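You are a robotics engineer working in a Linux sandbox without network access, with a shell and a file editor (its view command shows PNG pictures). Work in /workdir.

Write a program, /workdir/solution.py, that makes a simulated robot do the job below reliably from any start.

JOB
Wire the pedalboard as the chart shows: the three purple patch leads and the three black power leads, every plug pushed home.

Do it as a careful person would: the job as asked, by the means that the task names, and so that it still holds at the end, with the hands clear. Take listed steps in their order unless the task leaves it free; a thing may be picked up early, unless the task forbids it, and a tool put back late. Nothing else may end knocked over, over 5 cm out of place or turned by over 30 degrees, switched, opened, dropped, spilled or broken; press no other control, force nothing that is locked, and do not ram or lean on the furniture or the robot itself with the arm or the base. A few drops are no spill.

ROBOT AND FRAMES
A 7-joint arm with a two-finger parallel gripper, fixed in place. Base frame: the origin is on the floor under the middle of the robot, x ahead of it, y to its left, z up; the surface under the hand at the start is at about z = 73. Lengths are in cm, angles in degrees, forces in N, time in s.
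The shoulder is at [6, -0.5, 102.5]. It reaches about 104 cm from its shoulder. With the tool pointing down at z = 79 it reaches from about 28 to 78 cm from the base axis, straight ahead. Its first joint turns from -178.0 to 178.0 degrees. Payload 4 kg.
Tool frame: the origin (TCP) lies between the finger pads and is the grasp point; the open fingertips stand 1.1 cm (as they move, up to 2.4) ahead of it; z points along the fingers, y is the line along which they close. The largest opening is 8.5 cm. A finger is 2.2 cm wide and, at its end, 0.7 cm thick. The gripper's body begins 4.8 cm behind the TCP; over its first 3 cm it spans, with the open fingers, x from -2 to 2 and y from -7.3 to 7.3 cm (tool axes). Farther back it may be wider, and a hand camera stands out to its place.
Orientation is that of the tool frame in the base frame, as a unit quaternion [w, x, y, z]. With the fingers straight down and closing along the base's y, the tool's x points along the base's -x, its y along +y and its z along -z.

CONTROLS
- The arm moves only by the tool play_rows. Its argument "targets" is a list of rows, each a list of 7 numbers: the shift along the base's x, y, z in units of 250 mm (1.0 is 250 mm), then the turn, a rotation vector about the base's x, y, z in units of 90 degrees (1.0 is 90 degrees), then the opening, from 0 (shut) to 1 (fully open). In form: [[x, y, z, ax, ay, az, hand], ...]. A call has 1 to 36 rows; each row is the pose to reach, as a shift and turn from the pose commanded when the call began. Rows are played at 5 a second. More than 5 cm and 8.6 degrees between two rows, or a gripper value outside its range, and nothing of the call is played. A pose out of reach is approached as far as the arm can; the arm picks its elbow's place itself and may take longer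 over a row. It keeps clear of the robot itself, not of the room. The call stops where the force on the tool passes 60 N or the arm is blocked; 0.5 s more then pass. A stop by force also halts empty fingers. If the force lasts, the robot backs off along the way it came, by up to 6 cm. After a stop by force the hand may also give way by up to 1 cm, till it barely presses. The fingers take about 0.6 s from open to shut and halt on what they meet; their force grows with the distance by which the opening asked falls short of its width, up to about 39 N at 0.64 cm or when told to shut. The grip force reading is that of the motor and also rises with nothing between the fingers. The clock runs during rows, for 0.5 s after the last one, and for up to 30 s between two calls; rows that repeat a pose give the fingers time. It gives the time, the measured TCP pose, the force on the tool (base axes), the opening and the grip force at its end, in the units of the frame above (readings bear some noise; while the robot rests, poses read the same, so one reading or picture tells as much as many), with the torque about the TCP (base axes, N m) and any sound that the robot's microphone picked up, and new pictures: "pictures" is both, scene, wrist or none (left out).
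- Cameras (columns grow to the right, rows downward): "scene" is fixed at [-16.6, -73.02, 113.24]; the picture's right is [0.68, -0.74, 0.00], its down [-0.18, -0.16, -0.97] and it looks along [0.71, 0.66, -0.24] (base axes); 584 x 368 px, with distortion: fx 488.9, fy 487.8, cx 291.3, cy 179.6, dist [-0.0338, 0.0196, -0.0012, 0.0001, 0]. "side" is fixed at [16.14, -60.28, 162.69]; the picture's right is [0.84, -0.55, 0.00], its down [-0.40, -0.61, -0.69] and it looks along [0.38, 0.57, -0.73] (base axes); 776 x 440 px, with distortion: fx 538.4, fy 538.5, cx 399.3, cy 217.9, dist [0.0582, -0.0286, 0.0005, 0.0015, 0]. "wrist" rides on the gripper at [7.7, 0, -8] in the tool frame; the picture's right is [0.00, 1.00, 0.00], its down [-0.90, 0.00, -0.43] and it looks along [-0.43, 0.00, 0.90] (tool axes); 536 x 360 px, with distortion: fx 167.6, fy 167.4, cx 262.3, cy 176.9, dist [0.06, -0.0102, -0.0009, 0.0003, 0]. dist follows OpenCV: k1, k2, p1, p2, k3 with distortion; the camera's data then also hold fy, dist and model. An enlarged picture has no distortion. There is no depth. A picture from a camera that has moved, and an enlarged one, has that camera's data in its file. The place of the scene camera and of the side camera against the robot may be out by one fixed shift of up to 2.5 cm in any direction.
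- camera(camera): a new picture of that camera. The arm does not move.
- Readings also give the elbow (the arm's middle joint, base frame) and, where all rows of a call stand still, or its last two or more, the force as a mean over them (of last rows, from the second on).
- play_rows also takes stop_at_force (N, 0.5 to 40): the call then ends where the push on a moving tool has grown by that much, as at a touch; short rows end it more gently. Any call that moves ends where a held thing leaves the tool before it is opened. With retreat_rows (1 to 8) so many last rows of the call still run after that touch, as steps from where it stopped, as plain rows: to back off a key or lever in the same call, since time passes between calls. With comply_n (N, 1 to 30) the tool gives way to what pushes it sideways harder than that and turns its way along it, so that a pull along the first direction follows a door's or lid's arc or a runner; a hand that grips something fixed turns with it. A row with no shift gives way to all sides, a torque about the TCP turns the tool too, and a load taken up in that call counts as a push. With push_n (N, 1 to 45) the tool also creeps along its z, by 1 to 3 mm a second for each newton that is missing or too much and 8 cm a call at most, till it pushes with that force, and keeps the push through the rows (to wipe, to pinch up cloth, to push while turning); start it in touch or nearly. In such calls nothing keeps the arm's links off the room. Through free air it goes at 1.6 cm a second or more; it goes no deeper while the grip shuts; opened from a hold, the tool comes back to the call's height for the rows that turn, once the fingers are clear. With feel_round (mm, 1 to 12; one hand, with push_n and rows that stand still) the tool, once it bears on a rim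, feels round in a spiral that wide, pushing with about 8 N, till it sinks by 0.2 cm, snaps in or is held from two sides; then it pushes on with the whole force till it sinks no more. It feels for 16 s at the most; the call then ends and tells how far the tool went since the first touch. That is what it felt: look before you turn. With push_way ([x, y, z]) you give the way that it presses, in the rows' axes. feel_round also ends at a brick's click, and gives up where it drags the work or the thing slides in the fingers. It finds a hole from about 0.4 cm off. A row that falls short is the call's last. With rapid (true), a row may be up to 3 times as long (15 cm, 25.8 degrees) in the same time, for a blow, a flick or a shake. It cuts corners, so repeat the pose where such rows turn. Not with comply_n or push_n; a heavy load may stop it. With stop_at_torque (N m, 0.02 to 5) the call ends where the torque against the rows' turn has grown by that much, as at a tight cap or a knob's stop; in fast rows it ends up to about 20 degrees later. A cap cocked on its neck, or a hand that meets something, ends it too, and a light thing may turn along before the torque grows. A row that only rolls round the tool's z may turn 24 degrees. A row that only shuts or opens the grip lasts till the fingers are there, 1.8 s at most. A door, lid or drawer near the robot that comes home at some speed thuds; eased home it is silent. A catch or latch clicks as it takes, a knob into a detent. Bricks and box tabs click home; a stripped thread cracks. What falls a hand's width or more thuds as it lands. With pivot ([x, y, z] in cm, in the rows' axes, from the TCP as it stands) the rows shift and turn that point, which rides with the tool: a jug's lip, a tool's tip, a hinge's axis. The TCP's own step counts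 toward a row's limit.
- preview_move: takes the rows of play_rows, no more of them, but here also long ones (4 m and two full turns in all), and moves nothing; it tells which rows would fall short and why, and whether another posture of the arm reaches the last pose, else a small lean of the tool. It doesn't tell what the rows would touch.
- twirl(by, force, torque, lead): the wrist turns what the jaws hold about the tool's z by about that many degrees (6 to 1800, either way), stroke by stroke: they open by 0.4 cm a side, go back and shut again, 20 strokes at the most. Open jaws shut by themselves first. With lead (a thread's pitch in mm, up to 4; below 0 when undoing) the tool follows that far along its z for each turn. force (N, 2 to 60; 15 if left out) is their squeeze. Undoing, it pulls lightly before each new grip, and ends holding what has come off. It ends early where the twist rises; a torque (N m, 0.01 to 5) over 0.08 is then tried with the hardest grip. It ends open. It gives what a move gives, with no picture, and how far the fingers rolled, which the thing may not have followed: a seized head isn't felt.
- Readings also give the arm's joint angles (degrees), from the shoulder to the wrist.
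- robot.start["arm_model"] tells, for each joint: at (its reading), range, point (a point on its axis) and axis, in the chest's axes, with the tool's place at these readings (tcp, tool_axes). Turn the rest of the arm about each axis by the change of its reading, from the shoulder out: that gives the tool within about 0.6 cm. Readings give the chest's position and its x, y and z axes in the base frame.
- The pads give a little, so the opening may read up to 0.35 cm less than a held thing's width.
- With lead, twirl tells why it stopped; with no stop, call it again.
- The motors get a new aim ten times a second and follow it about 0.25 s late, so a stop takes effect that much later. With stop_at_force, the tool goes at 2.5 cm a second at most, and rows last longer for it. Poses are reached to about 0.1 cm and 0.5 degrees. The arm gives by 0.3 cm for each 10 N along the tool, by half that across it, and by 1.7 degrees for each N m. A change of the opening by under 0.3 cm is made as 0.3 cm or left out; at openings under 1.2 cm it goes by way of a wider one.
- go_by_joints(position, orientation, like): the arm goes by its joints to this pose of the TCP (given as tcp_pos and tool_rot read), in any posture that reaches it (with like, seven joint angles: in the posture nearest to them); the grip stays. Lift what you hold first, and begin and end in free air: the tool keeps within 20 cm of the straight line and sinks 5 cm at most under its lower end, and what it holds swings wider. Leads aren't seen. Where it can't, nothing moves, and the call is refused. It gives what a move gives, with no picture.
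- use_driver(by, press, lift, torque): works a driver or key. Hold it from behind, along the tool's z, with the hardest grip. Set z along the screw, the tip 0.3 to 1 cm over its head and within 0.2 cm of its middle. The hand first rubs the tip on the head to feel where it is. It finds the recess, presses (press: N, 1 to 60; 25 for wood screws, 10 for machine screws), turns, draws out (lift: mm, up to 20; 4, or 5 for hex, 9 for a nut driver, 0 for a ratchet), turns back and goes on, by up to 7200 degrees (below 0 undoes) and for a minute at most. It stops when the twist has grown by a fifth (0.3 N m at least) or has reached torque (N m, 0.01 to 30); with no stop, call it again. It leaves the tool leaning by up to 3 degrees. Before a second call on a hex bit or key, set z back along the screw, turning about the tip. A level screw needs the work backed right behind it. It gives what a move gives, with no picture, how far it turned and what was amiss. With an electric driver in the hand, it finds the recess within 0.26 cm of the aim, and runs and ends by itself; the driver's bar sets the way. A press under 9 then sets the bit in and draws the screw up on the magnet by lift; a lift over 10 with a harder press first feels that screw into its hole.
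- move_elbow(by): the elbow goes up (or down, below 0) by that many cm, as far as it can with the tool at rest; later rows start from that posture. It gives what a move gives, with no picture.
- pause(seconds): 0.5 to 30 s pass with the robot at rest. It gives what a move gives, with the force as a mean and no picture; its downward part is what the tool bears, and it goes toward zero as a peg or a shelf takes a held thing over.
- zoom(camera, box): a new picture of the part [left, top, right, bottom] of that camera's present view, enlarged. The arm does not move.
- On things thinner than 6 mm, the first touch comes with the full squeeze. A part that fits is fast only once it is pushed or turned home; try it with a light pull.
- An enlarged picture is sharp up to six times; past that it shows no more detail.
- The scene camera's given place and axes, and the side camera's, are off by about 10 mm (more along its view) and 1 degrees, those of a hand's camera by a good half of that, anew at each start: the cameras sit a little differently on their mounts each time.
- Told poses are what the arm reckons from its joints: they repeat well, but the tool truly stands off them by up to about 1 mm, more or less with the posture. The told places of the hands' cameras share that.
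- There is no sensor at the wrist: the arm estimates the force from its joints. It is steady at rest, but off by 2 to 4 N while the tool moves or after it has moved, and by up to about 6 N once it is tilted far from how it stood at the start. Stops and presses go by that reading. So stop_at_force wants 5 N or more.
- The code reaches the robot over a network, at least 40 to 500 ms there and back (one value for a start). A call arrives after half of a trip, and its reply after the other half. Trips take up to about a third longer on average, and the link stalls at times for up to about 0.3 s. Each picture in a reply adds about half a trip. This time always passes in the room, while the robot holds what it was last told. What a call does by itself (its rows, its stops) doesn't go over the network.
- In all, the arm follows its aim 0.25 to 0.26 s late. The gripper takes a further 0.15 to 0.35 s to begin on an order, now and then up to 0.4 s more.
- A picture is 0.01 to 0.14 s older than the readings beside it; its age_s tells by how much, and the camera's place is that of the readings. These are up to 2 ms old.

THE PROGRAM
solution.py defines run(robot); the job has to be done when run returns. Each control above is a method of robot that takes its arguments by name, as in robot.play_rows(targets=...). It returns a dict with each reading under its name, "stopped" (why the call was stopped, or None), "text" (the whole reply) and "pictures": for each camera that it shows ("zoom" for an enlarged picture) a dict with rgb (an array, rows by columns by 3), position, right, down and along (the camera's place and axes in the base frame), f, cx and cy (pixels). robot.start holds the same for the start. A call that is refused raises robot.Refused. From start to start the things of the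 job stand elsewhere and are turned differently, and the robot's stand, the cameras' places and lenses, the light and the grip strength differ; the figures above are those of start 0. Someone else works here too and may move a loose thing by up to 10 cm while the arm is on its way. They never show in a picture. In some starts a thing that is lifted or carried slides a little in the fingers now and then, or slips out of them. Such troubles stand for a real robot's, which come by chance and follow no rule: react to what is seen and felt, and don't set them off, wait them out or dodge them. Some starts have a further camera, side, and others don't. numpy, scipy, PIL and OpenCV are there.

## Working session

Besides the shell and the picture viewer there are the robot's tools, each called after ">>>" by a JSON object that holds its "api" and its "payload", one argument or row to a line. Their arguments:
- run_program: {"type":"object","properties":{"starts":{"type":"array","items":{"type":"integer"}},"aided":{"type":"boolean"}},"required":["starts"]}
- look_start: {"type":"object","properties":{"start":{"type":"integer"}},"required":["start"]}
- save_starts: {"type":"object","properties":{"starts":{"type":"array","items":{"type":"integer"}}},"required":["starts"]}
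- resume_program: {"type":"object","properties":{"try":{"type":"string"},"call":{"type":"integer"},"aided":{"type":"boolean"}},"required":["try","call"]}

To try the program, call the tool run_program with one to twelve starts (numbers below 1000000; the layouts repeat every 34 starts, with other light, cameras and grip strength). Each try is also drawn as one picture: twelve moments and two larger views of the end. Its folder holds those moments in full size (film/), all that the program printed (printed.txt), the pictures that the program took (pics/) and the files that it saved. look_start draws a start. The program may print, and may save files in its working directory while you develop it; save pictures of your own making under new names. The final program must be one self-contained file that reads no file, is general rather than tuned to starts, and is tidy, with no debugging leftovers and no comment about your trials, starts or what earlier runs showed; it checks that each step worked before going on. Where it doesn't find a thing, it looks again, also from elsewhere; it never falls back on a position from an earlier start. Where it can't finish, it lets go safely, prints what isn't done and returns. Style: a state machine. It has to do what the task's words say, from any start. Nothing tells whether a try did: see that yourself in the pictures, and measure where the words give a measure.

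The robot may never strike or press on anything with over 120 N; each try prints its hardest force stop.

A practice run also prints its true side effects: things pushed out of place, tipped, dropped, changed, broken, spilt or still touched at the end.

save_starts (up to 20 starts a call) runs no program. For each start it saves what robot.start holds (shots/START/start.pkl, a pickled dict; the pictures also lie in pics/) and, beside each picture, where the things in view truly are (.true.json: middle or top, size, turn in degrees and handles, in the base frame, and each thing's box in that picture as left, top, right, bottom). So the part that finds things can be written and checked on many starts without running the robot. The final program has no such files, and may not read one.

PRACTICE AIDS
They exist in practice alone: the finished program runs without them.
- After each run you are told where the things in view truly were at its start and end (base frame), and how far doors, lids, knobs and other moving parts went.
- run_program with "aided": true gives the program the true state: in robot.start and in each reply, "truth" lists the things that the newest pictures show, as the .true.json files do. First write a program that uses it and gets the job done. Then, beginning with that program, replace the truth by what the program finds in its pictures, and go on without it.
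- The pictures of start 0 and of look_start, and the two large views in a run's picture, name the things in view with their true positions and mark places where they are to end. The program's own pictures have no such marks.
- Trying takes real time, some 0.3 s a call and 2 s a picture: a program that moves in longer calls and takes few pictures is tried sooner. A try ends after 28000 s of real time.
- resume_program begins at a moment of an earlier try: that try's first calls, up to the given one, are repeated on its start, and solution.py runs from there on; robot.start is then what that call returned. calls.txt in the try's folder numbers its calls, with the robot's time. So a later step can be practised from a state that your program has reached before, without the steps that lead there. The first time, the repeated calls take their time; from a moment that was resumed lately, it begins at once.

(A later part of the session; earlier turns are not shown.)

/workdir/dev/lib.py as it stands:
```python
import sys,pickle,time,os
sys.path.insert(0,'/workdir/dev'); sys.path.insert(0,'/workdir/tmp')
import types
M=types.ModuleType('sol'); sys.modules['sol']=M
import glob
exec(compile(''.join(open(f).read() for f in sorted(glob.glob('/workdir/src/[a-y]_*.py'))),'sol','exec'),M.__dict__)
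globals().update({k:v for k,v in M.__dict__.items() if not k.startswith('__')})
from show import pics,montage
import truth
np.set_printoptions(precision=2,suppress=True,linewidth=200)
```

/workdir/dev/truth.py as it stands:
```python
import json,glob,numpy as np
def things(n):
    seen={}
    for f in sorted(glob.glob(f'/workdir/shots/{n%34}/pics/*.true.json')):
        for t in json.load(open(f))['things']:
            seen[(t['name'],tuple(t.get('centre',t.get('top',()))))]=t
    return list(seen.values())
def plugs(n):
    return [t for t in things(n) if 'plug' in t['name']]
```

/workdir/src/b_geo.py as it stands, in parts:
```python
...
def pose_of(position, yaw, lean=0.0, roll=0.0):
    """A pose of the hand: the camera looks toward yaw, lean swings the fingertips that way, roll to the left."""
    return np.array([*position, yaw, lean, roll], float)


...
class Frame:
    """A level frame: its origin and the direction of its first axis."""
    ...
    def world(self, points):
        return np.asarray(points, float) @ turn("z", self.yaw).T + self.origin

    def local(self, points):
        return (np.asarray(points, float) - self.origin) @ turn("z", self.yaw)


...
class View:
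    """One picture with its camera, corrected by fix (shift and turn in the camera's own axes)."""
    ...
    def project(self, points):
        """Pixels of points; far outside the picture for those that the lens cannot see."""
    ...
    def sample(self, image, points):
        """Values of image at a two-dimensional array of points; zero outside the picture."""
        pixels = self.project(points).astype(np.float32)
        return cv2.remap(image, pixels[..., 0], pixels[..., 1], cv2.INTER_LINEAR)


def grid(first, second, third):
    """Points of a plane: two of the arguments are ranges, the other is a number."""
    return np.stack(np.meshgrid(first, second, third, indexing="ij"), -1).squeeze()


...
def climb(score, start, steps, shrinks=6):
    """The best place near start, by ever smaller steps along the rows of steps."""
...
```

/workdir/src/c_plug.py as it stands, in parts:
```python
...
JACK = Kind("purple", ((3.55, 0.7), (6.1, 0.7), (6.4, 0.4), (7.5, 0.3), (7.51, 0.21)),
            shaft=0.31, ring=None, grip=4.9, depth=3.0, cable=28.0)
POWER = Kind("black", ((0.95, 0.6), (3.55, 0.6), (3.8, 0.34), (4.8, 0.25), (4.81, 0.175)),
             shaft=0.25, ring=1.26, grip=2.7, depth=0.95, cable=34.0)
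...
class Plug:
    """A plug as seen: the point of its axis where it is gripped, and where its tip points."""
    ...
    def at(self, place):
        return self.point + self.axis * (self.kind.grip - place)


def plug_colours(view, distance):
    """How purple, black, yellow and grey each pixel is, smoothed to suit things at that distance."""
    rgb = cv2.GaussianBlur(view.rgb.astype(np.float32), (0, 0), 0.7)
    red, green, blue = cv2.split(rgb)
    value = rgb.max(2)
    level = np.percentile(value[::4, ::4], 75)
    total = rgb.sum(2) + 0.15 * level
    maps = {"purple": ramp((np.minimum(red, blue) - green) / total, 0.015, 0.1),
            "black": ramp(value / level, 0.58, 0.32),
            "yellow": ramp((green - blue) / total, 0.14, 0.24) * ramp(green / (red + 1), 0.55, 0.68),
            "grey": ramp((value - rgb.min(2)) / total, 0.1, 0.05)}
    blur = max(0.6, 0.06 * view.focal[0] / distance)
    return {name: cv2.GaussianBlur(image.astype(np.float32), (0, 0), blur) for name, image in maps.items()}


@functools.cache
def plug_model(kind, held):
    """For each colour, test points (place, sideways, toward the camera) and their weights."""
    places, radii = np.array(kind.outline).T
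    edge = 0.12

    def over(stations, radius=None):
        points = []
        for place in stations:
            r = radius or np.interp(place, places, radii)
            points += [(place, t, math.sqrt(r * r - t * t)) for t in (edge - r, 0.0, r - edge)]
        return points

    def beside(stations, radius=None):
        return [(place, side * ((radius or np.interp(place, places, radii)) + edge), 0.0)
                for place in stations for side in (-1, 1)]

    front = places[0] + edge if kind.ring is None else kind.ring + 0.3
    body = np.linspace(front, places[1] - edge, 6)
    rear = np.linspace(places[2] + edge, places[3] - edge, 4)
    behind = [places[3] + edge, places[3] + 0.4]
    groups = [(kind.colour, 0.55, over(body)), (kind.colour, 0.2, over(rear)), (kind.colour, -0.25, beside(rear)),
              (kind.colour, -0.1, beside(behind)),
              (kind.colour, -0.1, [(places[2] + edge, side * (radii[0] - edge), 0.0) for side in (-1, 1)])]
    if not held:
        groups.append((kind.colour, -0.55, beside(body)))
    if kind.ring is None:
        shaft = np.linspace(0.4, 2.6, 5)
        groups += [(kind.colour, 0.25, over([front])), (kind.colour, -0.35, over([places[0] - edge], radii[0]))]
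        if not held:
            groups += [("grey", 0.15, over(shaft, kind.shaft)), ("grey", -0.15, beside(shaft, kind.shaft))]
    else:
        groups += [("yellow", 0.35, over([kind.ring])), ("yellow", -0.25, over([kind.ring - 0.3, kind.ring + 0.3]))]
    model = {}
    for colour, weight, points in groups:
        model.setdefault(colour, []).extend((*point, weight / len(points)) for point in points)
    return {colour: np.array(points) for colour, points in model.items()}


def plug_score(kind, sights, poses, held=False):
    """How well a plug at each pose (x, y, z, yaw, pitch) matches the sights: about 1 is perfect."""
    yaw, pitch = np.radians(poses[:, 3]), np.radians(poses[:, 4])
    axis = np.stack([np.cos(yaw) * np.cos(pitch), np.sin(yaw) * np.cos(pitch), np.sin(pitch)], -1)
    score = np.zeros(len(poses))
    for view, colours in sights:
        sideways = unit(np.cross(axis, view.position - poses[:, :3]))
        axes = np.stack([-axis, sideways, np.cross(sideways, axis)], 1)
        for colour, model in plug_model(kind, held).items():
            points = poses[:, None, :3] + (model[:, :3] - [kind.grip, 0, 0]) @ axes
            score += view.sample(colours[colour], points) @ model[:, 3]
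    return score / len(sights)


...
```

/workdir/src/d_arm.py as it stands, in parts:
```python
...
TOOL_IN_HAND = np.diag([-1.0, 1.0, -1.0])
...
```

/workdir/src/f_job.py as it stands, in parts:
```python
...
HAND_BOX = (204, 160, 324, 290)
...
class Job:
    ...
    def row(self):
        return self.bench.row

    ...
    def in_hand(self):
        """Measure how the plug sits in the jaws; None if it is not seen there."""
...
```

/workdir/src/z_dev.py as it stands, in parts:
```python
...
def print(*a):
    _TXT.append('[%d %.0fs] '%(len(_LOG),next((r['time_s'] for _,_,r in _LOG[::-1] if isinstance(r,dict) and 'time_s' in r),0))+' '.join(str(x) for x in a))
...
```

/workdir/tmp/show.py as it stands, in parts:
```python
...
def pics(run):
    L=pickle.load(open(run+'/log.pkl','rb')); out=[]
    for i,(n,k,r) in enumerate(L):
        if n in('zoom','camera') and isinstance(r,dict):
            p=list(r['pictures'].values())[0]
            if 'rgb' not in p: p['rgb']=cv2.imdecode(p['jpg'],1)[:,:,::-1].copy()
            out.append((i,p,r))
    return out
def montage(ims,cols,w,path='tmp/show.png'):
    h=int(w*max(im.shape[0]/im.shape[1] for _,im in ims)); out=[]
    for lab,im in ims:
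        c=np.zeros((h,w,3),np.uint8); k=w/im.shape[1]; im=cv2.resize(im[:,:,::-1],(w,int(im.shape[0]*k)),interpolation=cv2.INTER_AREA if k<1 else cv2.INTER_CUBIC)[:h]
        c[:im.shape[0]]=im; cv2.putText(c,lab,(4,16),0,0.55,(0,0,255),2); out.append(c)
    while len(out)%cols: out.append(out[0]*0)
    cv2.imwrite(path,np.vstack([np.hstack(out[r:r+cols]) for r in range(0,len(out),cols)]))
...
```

```bash
cd /workdir && cut -c1-200 runs/012_start0/notes.txt | sed -n '91,135p'; grep -n '!!\|heard\|REFUSED' runs/012_start0/notes.txt | cut -c1-200 | head; ls -la --time-style=full-iso runs/012_start0 solution.py | cut -c24-; du -sh runs/012_start0
```

```text
[433 719s]    in hand [0.01 0.02 0.04 0.   1.75] 0.82 1.29
[433 719s]    socket [array([-0.03,  0.25])]
[451 745s]    push True [(1.99, -2), (1.99, 0), (1.99, 2), (1.99, 5), (2.01, 7), (2.14, 9), (2.14, 11), (2.15, 13), (2.16, 15), (2.25, 16), (2.26, 18), (2.36, 20), (2.4, 20), (2.48, 21), (3.22, 13), (
[456 753s]    seat (array([0.35, 0.01, 0.  ]), 0.88)
[462 762s] REVERB IN plug [-13.1 -26.3   0.7] -60 free 0.12 -3 0.95
[467 771s]    grasp True [0. 0. 0.] short 0.05 width 1.29 [-1. -0.  1.]
[469 773s]    in hand [-0.06  0.08  0.05  0.    2.87] 0.81 1.29
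[472 779s]    in hand [-0.    0.01  0.05  0.    2.18] 0.8 1.29
[472 779s]    socket [array([-0.08,  0.23])]
[474 783s]    push False [(0.66, 0)]
[478 787s]    in hand [-0.01  0.06  0.    0.    0.71] 0.82 1.29
[478 787s]    socket [array([-0.03,  0.28])]
[496 814s]    push False [(1.57, 2), (1.57, 4), (1.57, 6), (1.59, 10), (1.6, 13), (1.62, 15), (1.59, 17), (1.63, 19), (1.66, 19), (2.22, 13), (2.23, 14), (2.24, 16), (2.25, 18), (2.26, 20), (2.33, 22)
[500 820s]    in hand [-0.04 -0.03  0.01  0.    2.15] 0.75 1.29
[500 820s]    socket []
[518 846s]    push False [(1.11, -1), (1.08, 2), (1.09, 4), (1.1, 7), (1.11, 10), (1.12, 11), (1.13, 14), (1.15, 17), (1.16, 19), (1.21, 18), (1.86, 11), (1.87, 12), (1.89, 14), (1.9, 16), (1.93, 18),
[522 851s]    in hand [-0.12  0.09  0.    0.    1.32] 0.83 1.29
[522 851s]    socket []
[539 877s]    push False [(2.33, 1), (2.33, 4), (2.33, 6), (2.34, 9), (2.35, 11), (2.36, 13), (2.37, 15), (2.38, 18), (2.4, 20), (2.42, 23), (3.17, 13), (3.18, 14), (3.19, 17), (3.2, 19), (3.22, 23), 
[543 883s]    in hand [ 0.15 -0.09  0.02  0.    0.96] 0.83 1.29
[543 883s]    socket []
[548 892s]    push False [(3.01, 1), (3.16, 1), (3.31, 0), (3.44, 1)]
[552 900s]    put down [ -8. -24.   1.] 0
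[563 917s] REVERB IN plug [ -7.4 -24.4   0.7] -31 free 0.09 -1 0.98
[568 926s]    grasp True [0. 0. 0.] short 0.05 width 1.36 [ 1. -0.  1.]
[570 927s]    in hand [-0.02  0.08  0.13  0.    3.32] 0.77 1.36
[573 932s]    in hand [-0.    0.03  0.07  0.    2.08] 0.81 1.39
[573 932s]    socket []
[579 943s]    push False [(3.02, -1), (3.14, 0), (3.28, -2), (3.4, 0), (3.56, 0)]
[583 949s]    in hand [-0.05  0.01  0.01  0.    0.62] 0.86 1.36
[583 949s]    socket []
[588 958s]    push False [(3.0, 0), (3.13, -1), (3.26, -1), (3.42, 0)]
[592 964s]    in hand [-0.02  0.01  0.01  0.    0.37] 0.85 1.36
[592 964s]    socket []
[597 973s]    push False [(3.0, -1), (3.13, 0), (3.27, 1), (3.42, -1)]
[601 979s]    in hand [-0.01 -0.01  0.02  0.    0.27] 0.86 1.36
[601 979s]    socket []
[607 989s]    push False [(2.96, 0), (3.08, 0), (3.21, -1), (3.34, 0), (3.52, 1)]
[611 995s]    in hand [-0.02 -0.01  0.    0.    0.33] 0.86 1.36
[611 995s]    socket []
[617 1006s]    push False [(2.95, 0), (3.09, -1), (3.26, 1), (3.4, 0), (3.51, 1)]
[621 1013s]    put down [-12. -28.   1.] 0
[632 1030s] REVERB IN plug [-11.7 -27.9   0.7] -36 free 0.14 -1 0.96
[637 1039s]    grasp True [0. 0. 0.] short 0.04 width 1.29 [ 1. -0.  0.]
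[639 1041s]    in hand [-0.    0.06  0.05  0.    2.93] 0.82 1.29
t 57961 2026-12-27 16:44:36.839826205 +0000 solution.py



nt     4096 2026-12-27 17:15:08.941077269 +0000 .
nt     4096 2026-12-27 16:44:50.401000566 +0000 ..
nt    34089 1970-01-01 00:00:00.000000000 +0000 calls.txt
nt     4096 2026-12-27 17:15:08.825077264 +0000 film
nt  1695892 1970-01-01 00:00:00.000000000 +0000 film.png
nt 22760687 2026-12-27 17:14:24.905075412 +0000 log.pkl
nt    21019 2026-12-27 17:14:24.910292462 +0000 notes.txt
nt    20480 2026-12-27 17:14:23.648291419 +0000 pics
nt       80 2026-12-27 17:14:24.910292462 +0000 printed.txt
nt    57961 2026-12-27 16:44:50.406254699 +0000 solution.py
nt      804 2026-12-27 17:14:24.421075391 +0000 state.pkl
96M	runs/012_start0
```

```bash
cd /workdir && python3 tmp/show.py 4 390 012_start0:50,55,61,80,142,249,303,383
```

```text
(no output)
```

View /workdir/tmp/show.png

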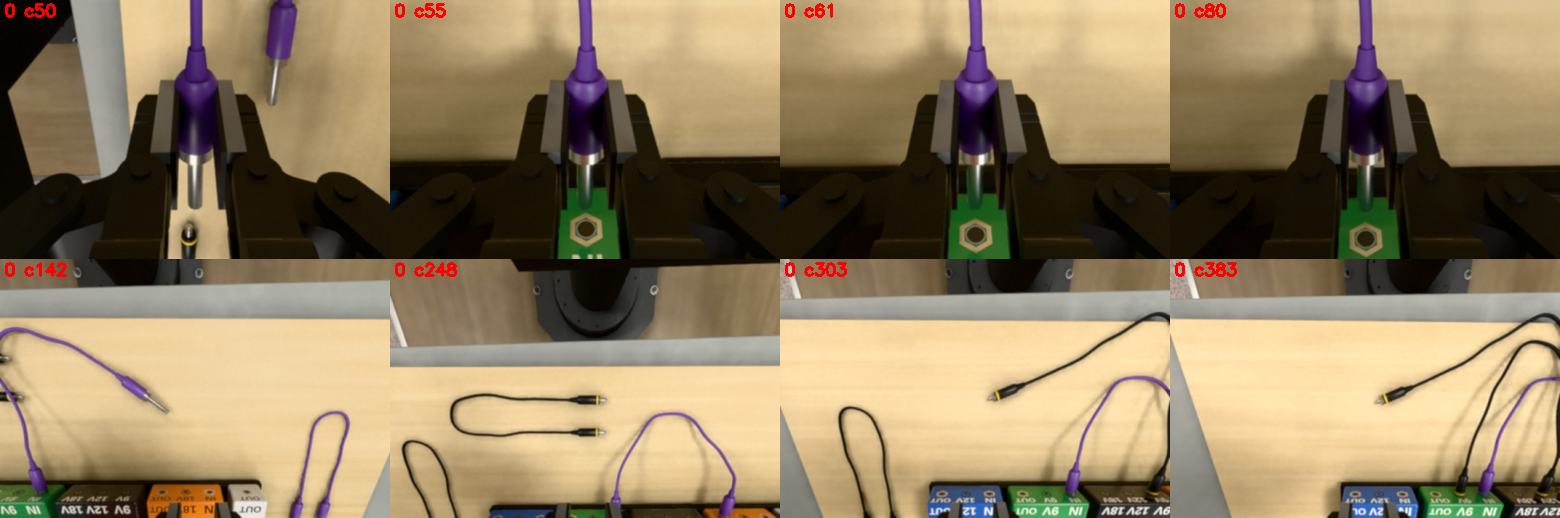

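```bash
cd /workdir && ls runs/012_start0/film && python3 -c "
import cv2
im=cv2.imread('runs/012_start0/film.png'); print(im.shape)
h=im.shape[0]; cv2.imwrite('tmp/show.png',cv2.resize(im[int(h*.58):],None,fx=.8,fy=.8,interpolation=cv2.INTER_AREA))"
```

```text
00_0s.png
01_68s.png
02_155s.png
03_243s.png
04_379s.png
05_584s.png
06_888s.png
07_1098s.png
08_1352s.png
09_1662s.png
10_2272s.png
11_2632s.png
(1000, 1280, 3)
```

View /workdir/tmp/show.png

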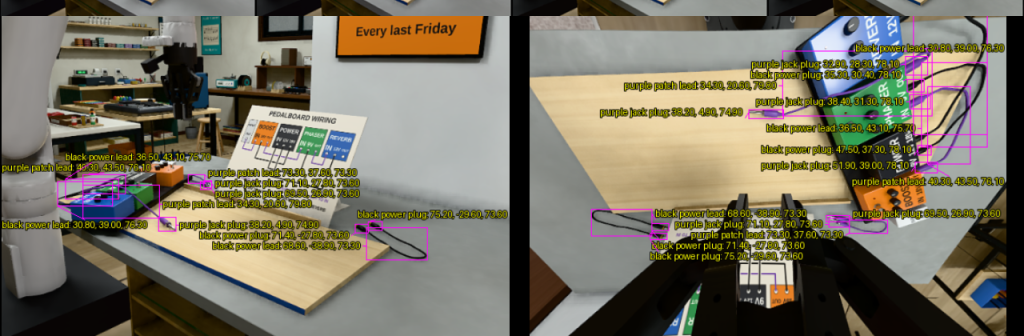

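```bash
cd /workdir && grep -n 'plug \[\|lost\|put down' runs/012_start0/notes.txt | sed -n '20,70p' | cut -c1-90 | awk 'NR%3==0'; python3 - <<'E'
import sys; sys.path.insert(0,'dev')
from lib import *
P=pics('runs/012_start0'); S=pickle.load(open('runs/012_start0/state.pkl','rb')); row=Frame(S['origin'],S['yaw'])
ims=[]
for c in (28,30,36,555):
    p=[q for q in P if q[0]<=c][-1]; v=View(p[1],S['fix'])
    print(p[0],row.local(v.position))
    ims.append((str(p[0]),v.rgb))
montage(ims,2,700)
E
```

```text
152:[699 1142s] REVERB IN plug [ -9.6 -22.6   0.7] -16 free 0.2 0 0.95
189:[822 1344s]    put down [-12. -32.   1.] 0
209:[898 1470s] REVERB IN plug [ -7.9 -24.1   0.7] -1 free 0.13 0 0.95
246:[1019 1670s]    put down [  0. -32.   1.] -60
266:[1122 1851s] POWER 18V plug [ 15.1 -10.9  -0.7] 4 free -0.05 -14 0.25
286:[1315 2206s]    put down [-8. 14.  1.] -1
291:[1352 2262s] BOOST IN plug [-8.1 13.4  2.1] 19 free 1.45 -22 0.87
297:[1391 2323s] BOOST IN plug [-8.2 13.4  2.1] 19 free 1.44 -20 0.86
318:[1465 2457s]    put down [-8.  2.  1.] 0
338:[1547 2602s] BOOST IN plug [-7.7  2.1  0.7] -127 free 0.08 -2 0.89
28 [ 12.44 -28.3   25.76]
30 [-11.63  -2.26  27.93]
36 [14.44 22.25 25.71]
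542 [-12.6  -18.74  14.9 ]
```

View /workdir/tmp/show.png

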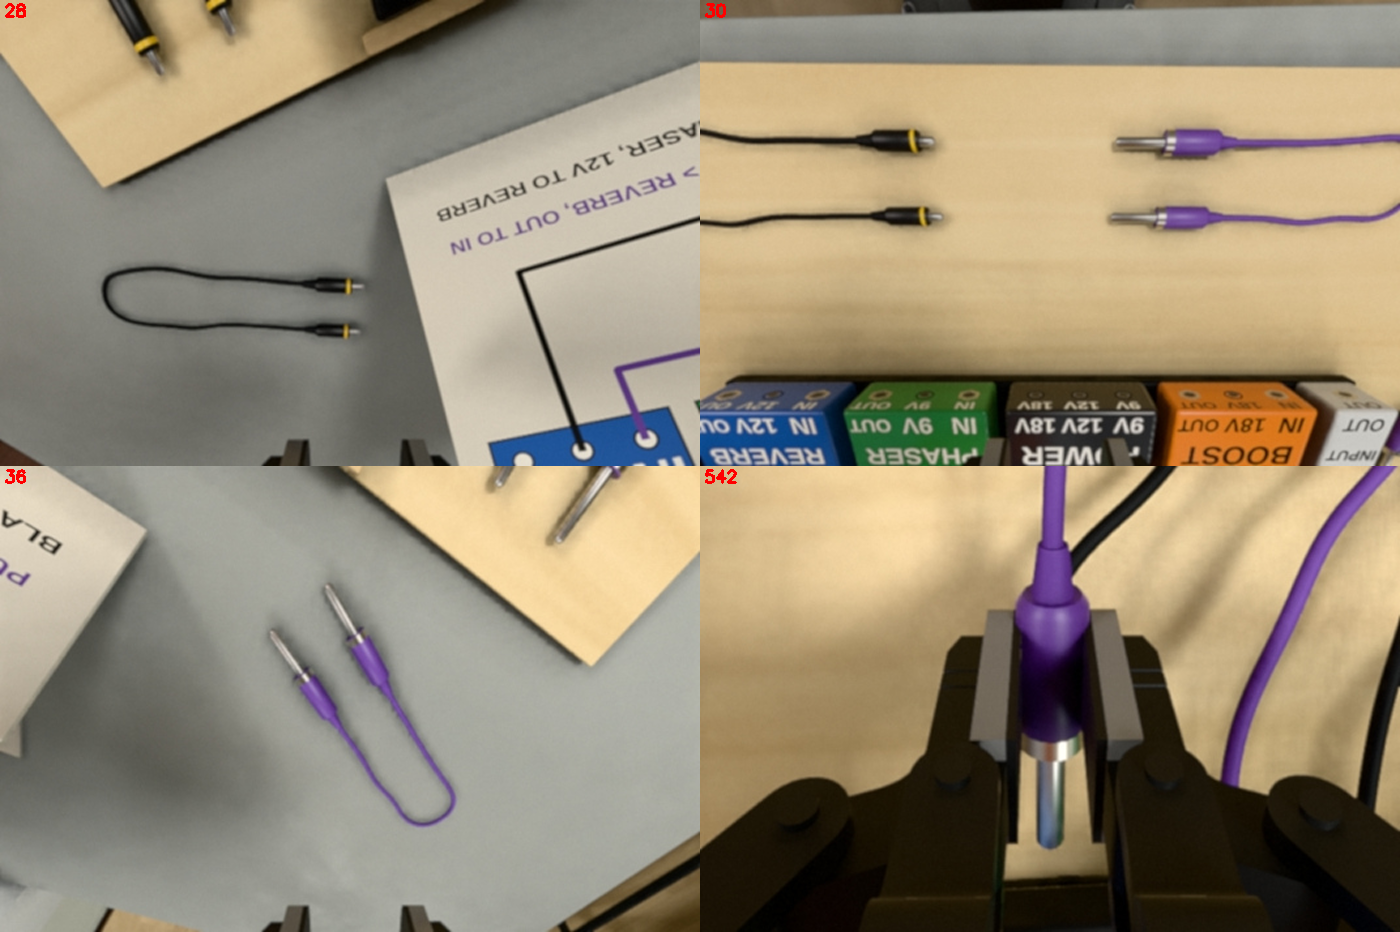

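```bash
cd /workdir && python3 - <<'E'
import sys; sys.path.insert(0,'dev')
from lib import *
P=pics('runs/012_start0'); S=pickle.load(open('runs/012_start0/state.pkl','rb')); row=Frame(S['origin'],S['yaw'])
ims=[]
for p in P:
    if p[1]['rgb'].shape[:2]==(317,536) and (p[0] in(24,26) or 440<p[0]<570 or 1030<p[0]<1062):
        v=View(p[1],S['fix'])
        im=v.sample(v.rgb,row.world(grid(np.arange(25,-26,-.12),np.arange(10,-50,-.12),0))).copy()
        for u in(-20,0,14): cv2.line(im,(0,int((25-u)/.12)),(500,int((25-u)/.12)),(255,0,0),1)
        cv2.line(im,(int(54.6/.12),0),(int(54.6/.12),500),(255,0,0),1)
        ims.append((str(p[0]),im))
print([i[0] for i in ims])
montage(ims[:8],4,390)
E
```

```text
[]Traceback (most recent call last):
  File "<stdin>", line 13, in <module>
  File "/workdir/tmp/show.py", line 12, in montage
    h=int(w*max(im.shape[0]/im.shape[1] for _,im in ims)); out=[]
            ~~~^^^^^^^^^^^^^^^^^^^^^^^^^^^^^^^^^^^^^^^^^
ValueError: max() iterable argument is empty
```

View /workdir/tmp/show.png

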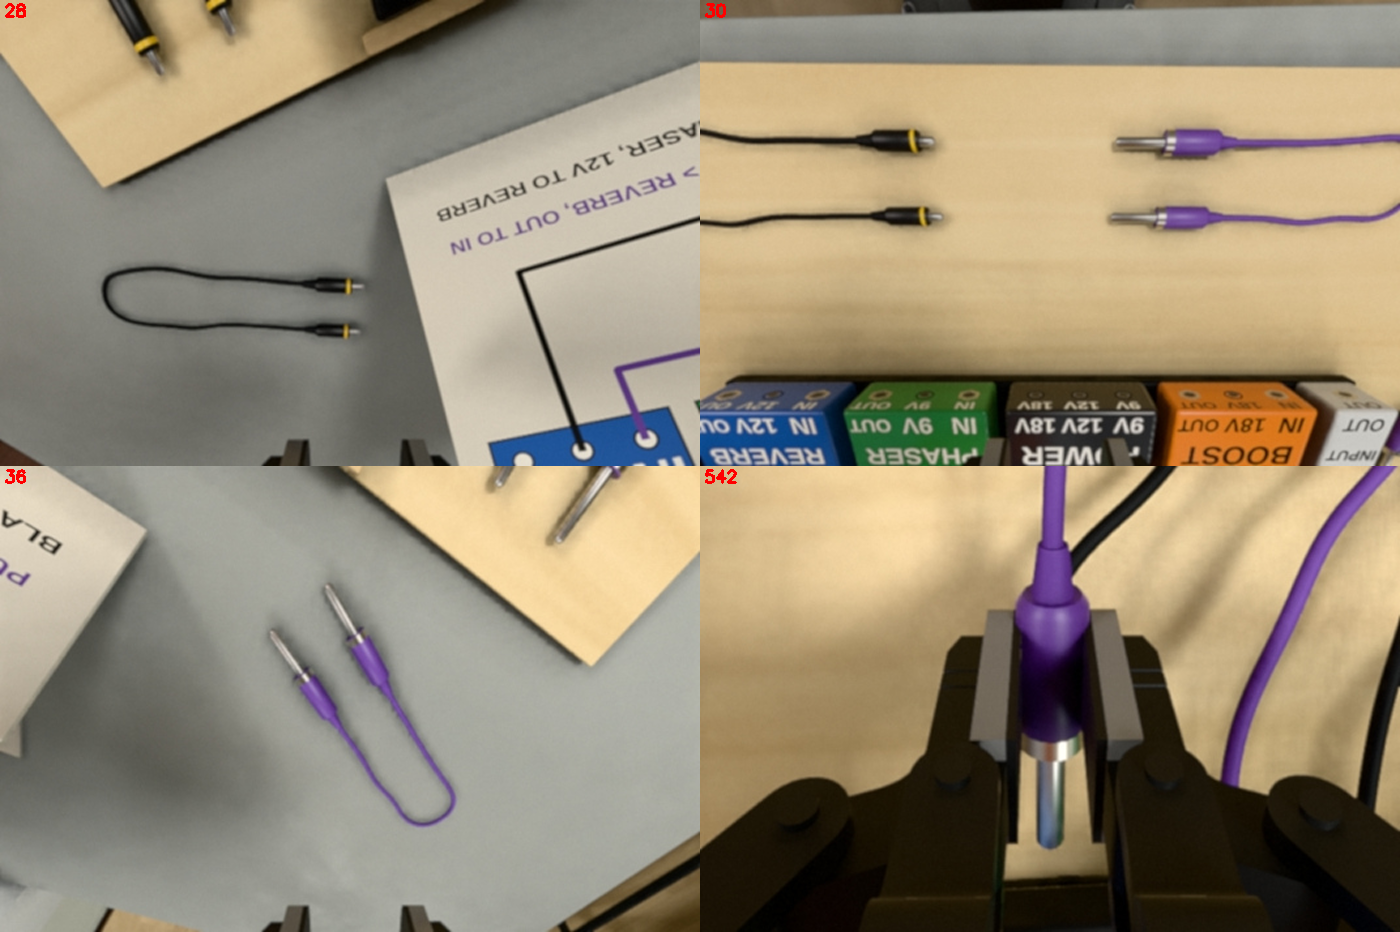

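```bash
cd /workdir && python3 - <<'E'
import sys; sys.path.insert(0,'dev')
from lib import *
P=pics('runs/012_start0'); S=pickle.load(open('runs/012_start0/state.pkl','rb')); row=Frame(S['origin'],S['yaw'])
L=pickle.load(open('runs/012_start0/log.pkl','rb'))
seen=set()
for p in P:
    b=tuple(L[p[0]][1].get('box',()))
    if len(seen)<6 and b not in seen: seen.add(b); print(b,p[1]['rgb'].shape,round(p[1]['f']),round(p[1]['cx']),round(p[1]['cy']))
ims=[]
for p in P:
    if L[p[0]][1].get('box')==[97,0,427,195] and (p[0] in(26,) or 440<p[0]<570 or 1030<p[0]<1052):
        v=View(p[1],S['fix'])
        im=v.sample(v.rgb,row.world(grid(np.arange(25,-26,-.12),np.arange(10,-50,-.12),0))).copy()
        for u in(-20,0,14): cv2.line(im,(0,int((25-u)/.12)),(500,int((25-u)/.12)),(255,0,0),1)
        cv2.line(im,(int(54.6/.12),0),(int(54.6/.12),500),(255,0,0),1)
        ims.append((str(p[0]),im))
print([i[0] for i in ims])
montage(ims[:4],4,390)
E
```

```text
() (360, 536, 3) 168 262 177
(97, 0, 427, 195) (357, 536, 3) 285 268 298
(112, 130, 412, 330) (357, 536, 3) 308 268 86
(178, 63, 290, 175) (357, 536, 3) 549 359 363
(247, 63, 359, 175) (357, 536, 3) 548 138 363
(190, 125, 340, 240) (357, 536, 3) 524 260 161
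['26', '457', '558']
```

View /workdir/tmp/show.png

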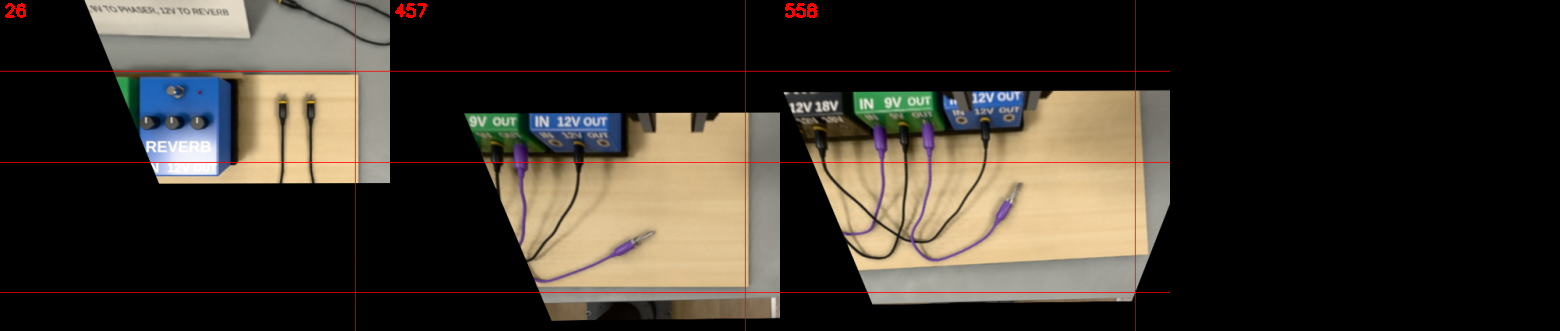

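```bash
cd /workdir && cat >> dev/lib.py <<'E'
def pose_from(r,near=0):
    axes=Rotation.from_quat(np.roll(r['tool_rot'],-1)).as_matrix()@TOOL_IN_HAND
    y,p,ro=Rotation.from_matrix(axes).as_euler('ZYX',degrees=True)
    return pose_of(r['tcp_pos'],y,-p,ro)
def load(run):
    run='/workdir/runs/'+run
    L=pickle.load(open(run+'/log.pkl','rb')); S=pickle.load(open(run+'/state.pkl','rb'))
    P=[]; last=L[0][2]
    for i,(n,k,r) in enumerate(L):
        if isinstance(r,dict) and 'tcp_pos' in r: last=r
        if n in('zoom','camera') and isinstance(r,dict):
            p=list(r['pictures'].values())[0]; p['rgb']=cv2.imdecode(p['jpg'],1)[:,:,::-1].copy()
            P.append(dict(i=i,pic=p,box=k.get('box'),pose=pose_from(last),width=last['grip_width'],view=View(p,S['fix'])))
    return L,S,P,Frame(S['origin'],S['yaw'])
E
cat > tmp/t_hand.py <<'E'
import sys; sys.path.insert(0,'dev')
from lib import *
L,S,P,row=load('012_start0')
H=[p for p in P if p['box']==list(HAND_BOX) and p['i']<480]
ims=[]
for p in H:
    kind=JACK if p['width']>1.2 else POWER
    v=p['view'].in_hand(p['pose']); s=[(v,plug_colours(p['view'],12.))]
    k=np.array([0,0,-1.7 if kind is JACK else -1.78,0,0.]); out=[]
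    for dims in([0,1,2],[0,1,4],[0,1]):
        q,sc=climb(lambda x:plug_score(kind,s,x,True),k,np.diag([.1,.05,.1,0,2.])[dims]); out.append(f'{(q-k)[dims]} {sc:.2f}')
    print(p['i'],kind.colour[0],' | '.join(out))
    if p['i'] in(50,55,276,281):
        im=cv2.resize(v.rgb,None,fx=2,fy=2,interpolation=cv2.INTER_CUBIC); im=(255*(im/255)**.6).astype(np.uint8)
        pl=Plug(kind,k[:3],0.)
        for s_,r in [(0,kind.shaft),*kind.outline]+([(1.12,.6),(1.4,.6)] if kind.ring else [(3,.7)]):
            a=np.linspace(-.3,np.pi+.3,9)
            for x,y in v.project(pl.at(s_)+r*np.c_[0*a,np.cos(a),np.sin(a)]): cv2.circle(im,(int(2*x+.5),int(2*y+.5)),1,(255,0,0),-1)
        ims.append((str(p['i']),im[80:660,420:650]))
montage(ims,4,300)
E
python3 tmp/t_hand.py
```

```text
50 p [-0.18  0.04  0.21] 0.70 | [ 0.06  0.09 41.85] 0.78 | [0.   0.05] 0.69
55 p [-0.16  0.05  0.15] 0.82 | [-0.05  0.06  4.99] 0.84 | [-0.01  0.06] 0.81
61 p [-0.14  0.1   0.18] 0.80 | [-0.01  0.11  4.46] 0.82 | [0.02 0.11] 0.79
80 p [-0.21 -0.    0.24] 0.83 | [-0.03  0.01  5.54] 0.84 | [0.01 0.  ] 0.81
86 p [-0.17  0.04  0.16] 0.81 | [-0.05  0.05  4.43] 0.82 | [-0.03  0.04] 0.80
92 p [-0.16  0.02  0.18] 0.82 | [-0.03  0.03  4.05] 0.84 | [-0.01  0.03] 0.81
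116 p [-0.28 -0.02  0.15] 0.82 | [-0.18 -0.02  4.28] 0.84 | [-0.15 -0.02] 0.81
121 p [-0.18  0.04  0.04] 0.81 | [-0.17  0.04  3.34] 0.82 | [-0.15  0.04] 0.81
153 p [-0.09 -0.01  0.11] 0.78 | [-0.02 -0.    5.48] 0.81 | [ 0.01 -0.01] 0.77
156 p [-0.16  0.06  0.18] 0.80 | [-0.04  0.07  5.87] 0.83 | [0.01 0.07] 0.79
162 p [-0.13  0.03  0.15] 0.80 | [-0.04  0.03  5.42] 0.83 | [-0.01  0.03] 0.79
184 p [-0.23  0.02  0.3 ] 0.79 | [-0.01  0.03  9.33] 0.85 | [0.04 0.03] 0.75
190 p [-0.22  0.03  0.31] 0.78 | [0.   0.04 9.9 ] 0.85 | [0.07 0.03] 0.75
196 p [-0.2   0.02  0.33] 0.79 | [ 0.01  0.05 29.49] 0.86 | [0.11 0.03] 0.75
220 p [-0.24  0.02  0.19] 0.74 | [-0.1   0.03  4.  ] 0.75 | [-0.06  0.02] 0.73
223 p [-0.15  0.01  0.19] 0.81 | [-0.03  0.02  7.41] 0.83 | [0.02 0.01] 0.80
276 b [-0.37 -0.02  0.36] 0.95 | [-0.09 -0.01  4.75] 0.95 | [-0.04 -0.  ] 0.92
281 b [-0.37 -0.04  0.4 ] 0.99 | [-0.05 -0.03  4.09] 0.99 | [-0.01 -0.02] 0.95
314 b [-0.5   0.05  0.4 ] 1.02 | [-0.2   0.06  6.52] 1.03 | [-0.13  0.06] 0.98
317 b [-0.41 -0.01  0.43] 1.00 | [-0.07  0.01  4.71] 1.00 | [-0.03  0.01] 0.96
358 b [-0.3   0.01  0.3 ] 0.96 | [-0.07  0.02  4.14] 0.97 | [-0.03  0.02] 0.95
363 b [-0.41 -0.    0.42] 1.01 | [-0.07  0.01  5.27] 1.01 | [-0.03  0.01] 0.98
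394 b [-0.46  0.03  0.39] 1.02 | [-0.16  0.04  5.4 ] 1.02 | [-0.11  0.04] 0.98
397 b [-0.35 -0.03  0.37] 1.00 | [-0.06 -0.01  5.03] 1.00 | [-0.01 -0.01] 0.97
426 p [-0.23  0.01  0.09] 0.78 | [-0.18  0.02  3.89] 0.79 | [-0.16  0.01] 0.78
432 p [-0.18  0.02  0.15] 0.83 | [-0.08  0.02  4.6 ] 0.84 | [-0.05  0.02] 0.82
468 p [-0.25  0.08  0.16] 0.82 | [-0.16  0.1   9.63] 0.86 | [-0.12  0.08] 0.82
471 p [-0.14  0.01  0.11] 0.82 | [-0.07  0.01  5.8 ] 0.84 | [-0.04  0.01] 0.81
477 p [-0.16  0.06  0.12] 0.82 | [-0.08  0.07  4.23] 0.83 | [-0.06  0.06] 0.81
```

View /workdir/tmp/show.png

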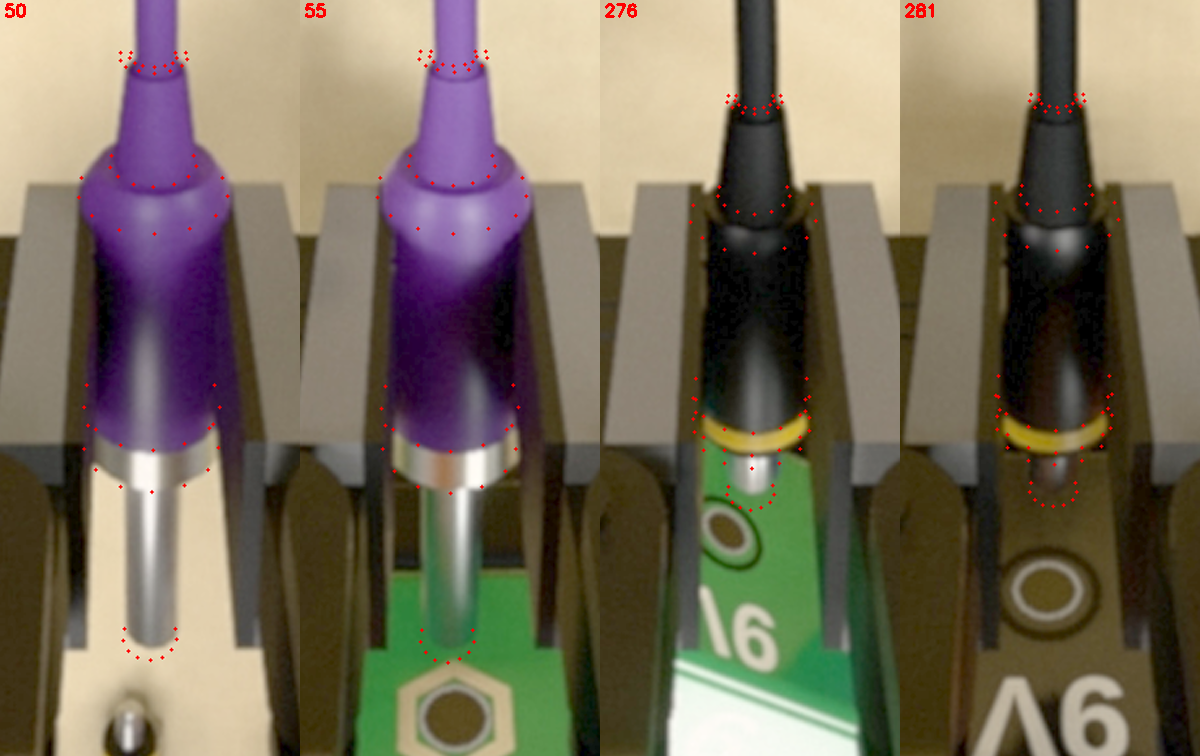

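```bash
cd /workdir && python3 - <<'E'
import re
c=open('src/c_plug.py').read()
old=c[c.index('@functools.cache'):c.index('def plug_score')]
new='''@functools.cache
def plug_model(kind, part):
    """For each colour, test points (place, sideways, toward the camera, weight) on the front, rear or whole plug."""
    places, radii = np.array(kind.outline).T
    edge = 0.12

    def over(stations, radius=None):
        points = []
        for place in stations:
            r = radius or np.interp(place, places, radii)
            points += [(place, t, math.sqrt(r * r - t * t)) for t in (0.75 * (edge - r), 0.0, 0.75 * (r - edge))]
        return points

    def beside(stations, gap=edge, radius=None):
        return [(place, side * ((radius or np.interp(place, places, radii)) + gap), 0.0)
                for place in stations for side in (-1, 1)]

    own, end = kind.colour, kind.length
    if kind.ring is None:
        first, shaft = places[0] + edge, np.linspace(0.4, 2.6, 5)
        front = [(own, 1.0, over([first])), (own, -1.0, over([places[0] - edge], radii[0]))]
        extra = [("grey", 0.15, over(shaft, kind.shaft)), ("grey", -0.15, beside(shaft, radius=kind.shaft))]
    else:
        first, extra = kind.ring + 0.3, []
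        front = [("yellow", 1.0, over([kind.ring])), ("yellow", -1.0, over([kind.ring - 0.3, first]))]
    step = (radii[3] - radii[4]) / 2
    rear = [(own, 1.0, beside(end - np.array([0.1, 0.2, 0.3]), -step)),
            (own, -1.0, beside(end + np.array([0.15, 0.25, 0.35]), step))]
    body, relief = np.linspace(first, places[1] - edge, 6), np.linspace(places[2] + edge, end - edge, 4)
    whole = [(own, 0.55, over(body) + beside(body, -edge)), (own, -0.55, beside(body)),
             (own, 0.2, over(relief)), (own, -0.25, beside(relief)), (own, -0.1, beside([end + edge, end + 0.4])),
             (own, -0.1, beside([places[2] + edge], -edge, radii[0])),
             *((colour, 0.3 * weight, points) for colour, weight, points in front), *extra]
    model = {}
    for colour, weight, points in {"front": front, "rear": rear, "whole": whole}[part]:
        model.setdefault(colour, []).extend((*point, weight / len(points)) for point in points)
    return {colour: np.array(points) for colour, points in model.items()}


'''
c=c.replace(old,new).replace('poses, held=False):','poses, part="whole"):').replace('plug_model(kind, held)','plug_model(kind, part)')
c=c.replace('''def plug_colours(view, distance):
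    """How purple, black, yellow and grey each pixel is, smoothed to suit things at that distance."""''','''def plug_colours(view, distance, blur=0.06):
    """How purple, black, yellow and grey each pixel is, blurred by so many cm at that distance."""''')
c=c.replace('''    blur = max(0.6, 0.06 * view.focal[0] / distance)
    return {name: cv2.GaussianBlur(image.astype(np.float32), (0, 0), blur) for name, image in maps.items()}''','''    sigma = max(0.6, blur * view.focal[0] / distance)
    return {name: cv2.GaussianBlur(image.astype(np.float32), (0, 0), sigma) for name, image in maps.items()}''')
c+='''
def marks_in_hand(held, sight):
    """How far ahead of where they should be the held plug's front band and rear end appear, and how far to the left."""
    known = np.r_[held.point, held.yaw, held.pitch]
    shifts = grid(np.arange(-2.0, 2.0, 0.02), np.arange(-0.2, 0.21, 0.04), 0.0).reshape(-1, 3)
    marks = []
    for part in ("front", "rear"):
        scores = plug_score(held.kind, [sight], known + np.c_[shifts, np.zeros((len(shifts), 2))], part)
        marks.append((*shifts[np.argmax(scores), :2], scores.max()))
    return np.array(marks)


'''
open('src/c_plug.py','w').write(c)
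E
cat > tmp/t_hand.py <<'E'
import sys; sys.path.insert(0,'dev')
from lib import *
L,S,P,row=load('012_start0')
H=[p for p in P if p['box']==list(HAND_BOX) and p['i']<640]
for p in H:
    kind=JACK if p['width']>1.2 else POWER
    v=p['view'].in_hand(p['pose']); s=(v,plug_colours(p['view'],12.,.03))
    print(p['i'],kind.colour[0],marks_in_hand(Plug(kind,np.array([0,0,-1.7 if kind is JACK else -1.78]),0.),s).ravel())
E
python3 tmp/t_hand.py | paste - - ; python3 tmp/t_plug.py | cut -c1-170 | head -14
```

```text
50 p [0.02 0.04 0.79 0.2  0.04 0.68]	55 p [0.   0.04 0.97 0.22 0.04 0.74]
61 p [0.06 0.08 0.96 0.24 0.08 0.73]	80 p [ 0.06  0.    0.97  0.18 -0.04  0.67]
86 p [0.02 0.04 0.96 0.18 0.   0.67]	92 p [0.04 0.   0.96 0.2  0.   0.71]
116 p [-0.16  0.    0.95  0.06 -0.04  0.68]	121 p [-0.12  0.04  0.96  0.08  0.    0.71]
153 p [ 0.02  0.    0.84  0.26 -0.04  0.64]	156 p [0.   0.   0.97 0.2  0.04 0.78]
162 p [ 0.   -0.04  0.98  0.2   0.    0.74]	184 p [0.06 0.   0.98 0.14 0.   0.71]
190 p [ 0.06 -0.04  0.98  0.16  0.    0.68]	196 p [ 0.1  -0.04  0.98  0.18  0.    0.7 ]
220 p [-0.04  0.04  0.75  0.16  0.    0.73]	223 p [ 0.02 -0.04  0.98  0.2   0.    0.77]
276 b [-0.02 -0.12  0.75  0.1   0.    0.78]	281 b [-0.04  0.    0.81  0.1   0.    0.82]
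314 b [-0.12  0.08  0.98 -0.04  0.04  0.83]	317 b [-0.06  0.04  0.67  0.08  0.    0.8 ]
358 b [-0.04  0.    0.95  0.08  0.04  0.81]	363 b [-0.02  0.04  0.93  0.06  0.04  0.83]
394 b [-0.1   0.04  0.99 -0.02  0.04  0.83]	397 b [-0.02  0.    0.91  0.08  0.    0.85]
426 p [-0.18 -0.04  0.92  0.08  0.    0.73]	432 p [-0.06  0.    0.73  0.16  0.    0.75]
468 p [-0.12  0.    0.97  0.08  0.08  0.63]	471 p [-0.06 -0.04  0.83  0.18  0.    0.74]
477 p [-0.06  0.04  0.86  0.16  0.04  0.72]	499 p [-0.08  0.    0.78 -0.1  -0.04  0.8 ]
521 p [-0.18  0.08  0.87 -0.16  0.12  0.52]	542 p [0.   0.   0.9  0.08 0.04 0.86]
569 p [0.04 0.   0.94 0.18 0.04 0.71]	572 p [-0.02  0.    0.82  0.06  0.04  0.87]
582 p [-0.06  0.    0.82  0.1   0.04  0.88]	591 p [-0.06  0.04  0.84  0.02  0.04  0.75]
600 p [-0.04  0.    0.85  0.02  0.04  0.76]	610 p [-0.06  0.    0.82  0.    0.04  0.7 ]
638 p [-0.06  0.    0.96  0.18  0.04  0.68]	
18 7 0.2s p 0.99 (0.07 -0.01 0.00 y-1) | p 0.92 (0.01 -0.01 0.00 y-0) | p 0.78 (-0.07 0.05 0.00 y2) | p 0.76 (-0.10 0.04 0.00 y1)
18 8 0.1s p 0.86 (-0.08 -0.04 0.00 y-0) | p 0.84 (0.02 -0.01 0.00 y1) | p 0.49 (0.02 -0.06 0.00 y-0) | p 0.45 (0.05 -0.06 0.00 y-0)
18 9 0.1s b 0.79 X[  8. -34.] | b 0.77 X[  8. -38.]
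18 10 0.2s b 0.81 (-0.10 -0.01 -0.10 y-1) | b 0.77 (-0.16 -0.04 -0.10 y0) | b 0.67 X[  8. -34.] | b 0.61 X[  8. -38.]
18 12 0.1s b 0.70 (-0.01 -0.02 -0.10 y-2)
18 13 0.1s b 0.84 (-0.01 0.02 -0.10 y-1) | b 0.74 (-0.08 -0.00 -0.10 y-1)
18 14 0.1s p 1.09 (0.09 -0.04 0.00 y-1) | p 1.07 (0.05 0.00 0.00 y0)
18 15 0.1s p 1.06 (0.11 0.01 0.00 y-0) | p 1.04 (0.06 0.03 0.00 y1)
   free [ 0.02 -0.01  0.03] -0.5 -0.2 0.79
   free [ 0.04 -0.03  0.18] 0.0 1.1 0.66
   free [0.01 0.05 0.1 ] 0.0 1.3 1.11
   free [-0.01  0.02  0.06] -0.4 0.8 1.08
21 7 0.2s p 1.02 (-0.06 0.10 0.00 y-1) | p 0.98 (-0.03 0.06 0.00 y-1) | p 0.81 (0.17 -0.02 0.00 y0) | p 0.80 (0.17 -0.08 0.00 y0)
21 8 0.2s p 0.90 (0.23 -0.03 0.00 y-0) | p 0.90 (0.28 -0.06 0.00 y-0) | p 0.57 (0.10 0.20 0.00 y1) | p 0.54 (0.20 0.16 0.00 y0)
```

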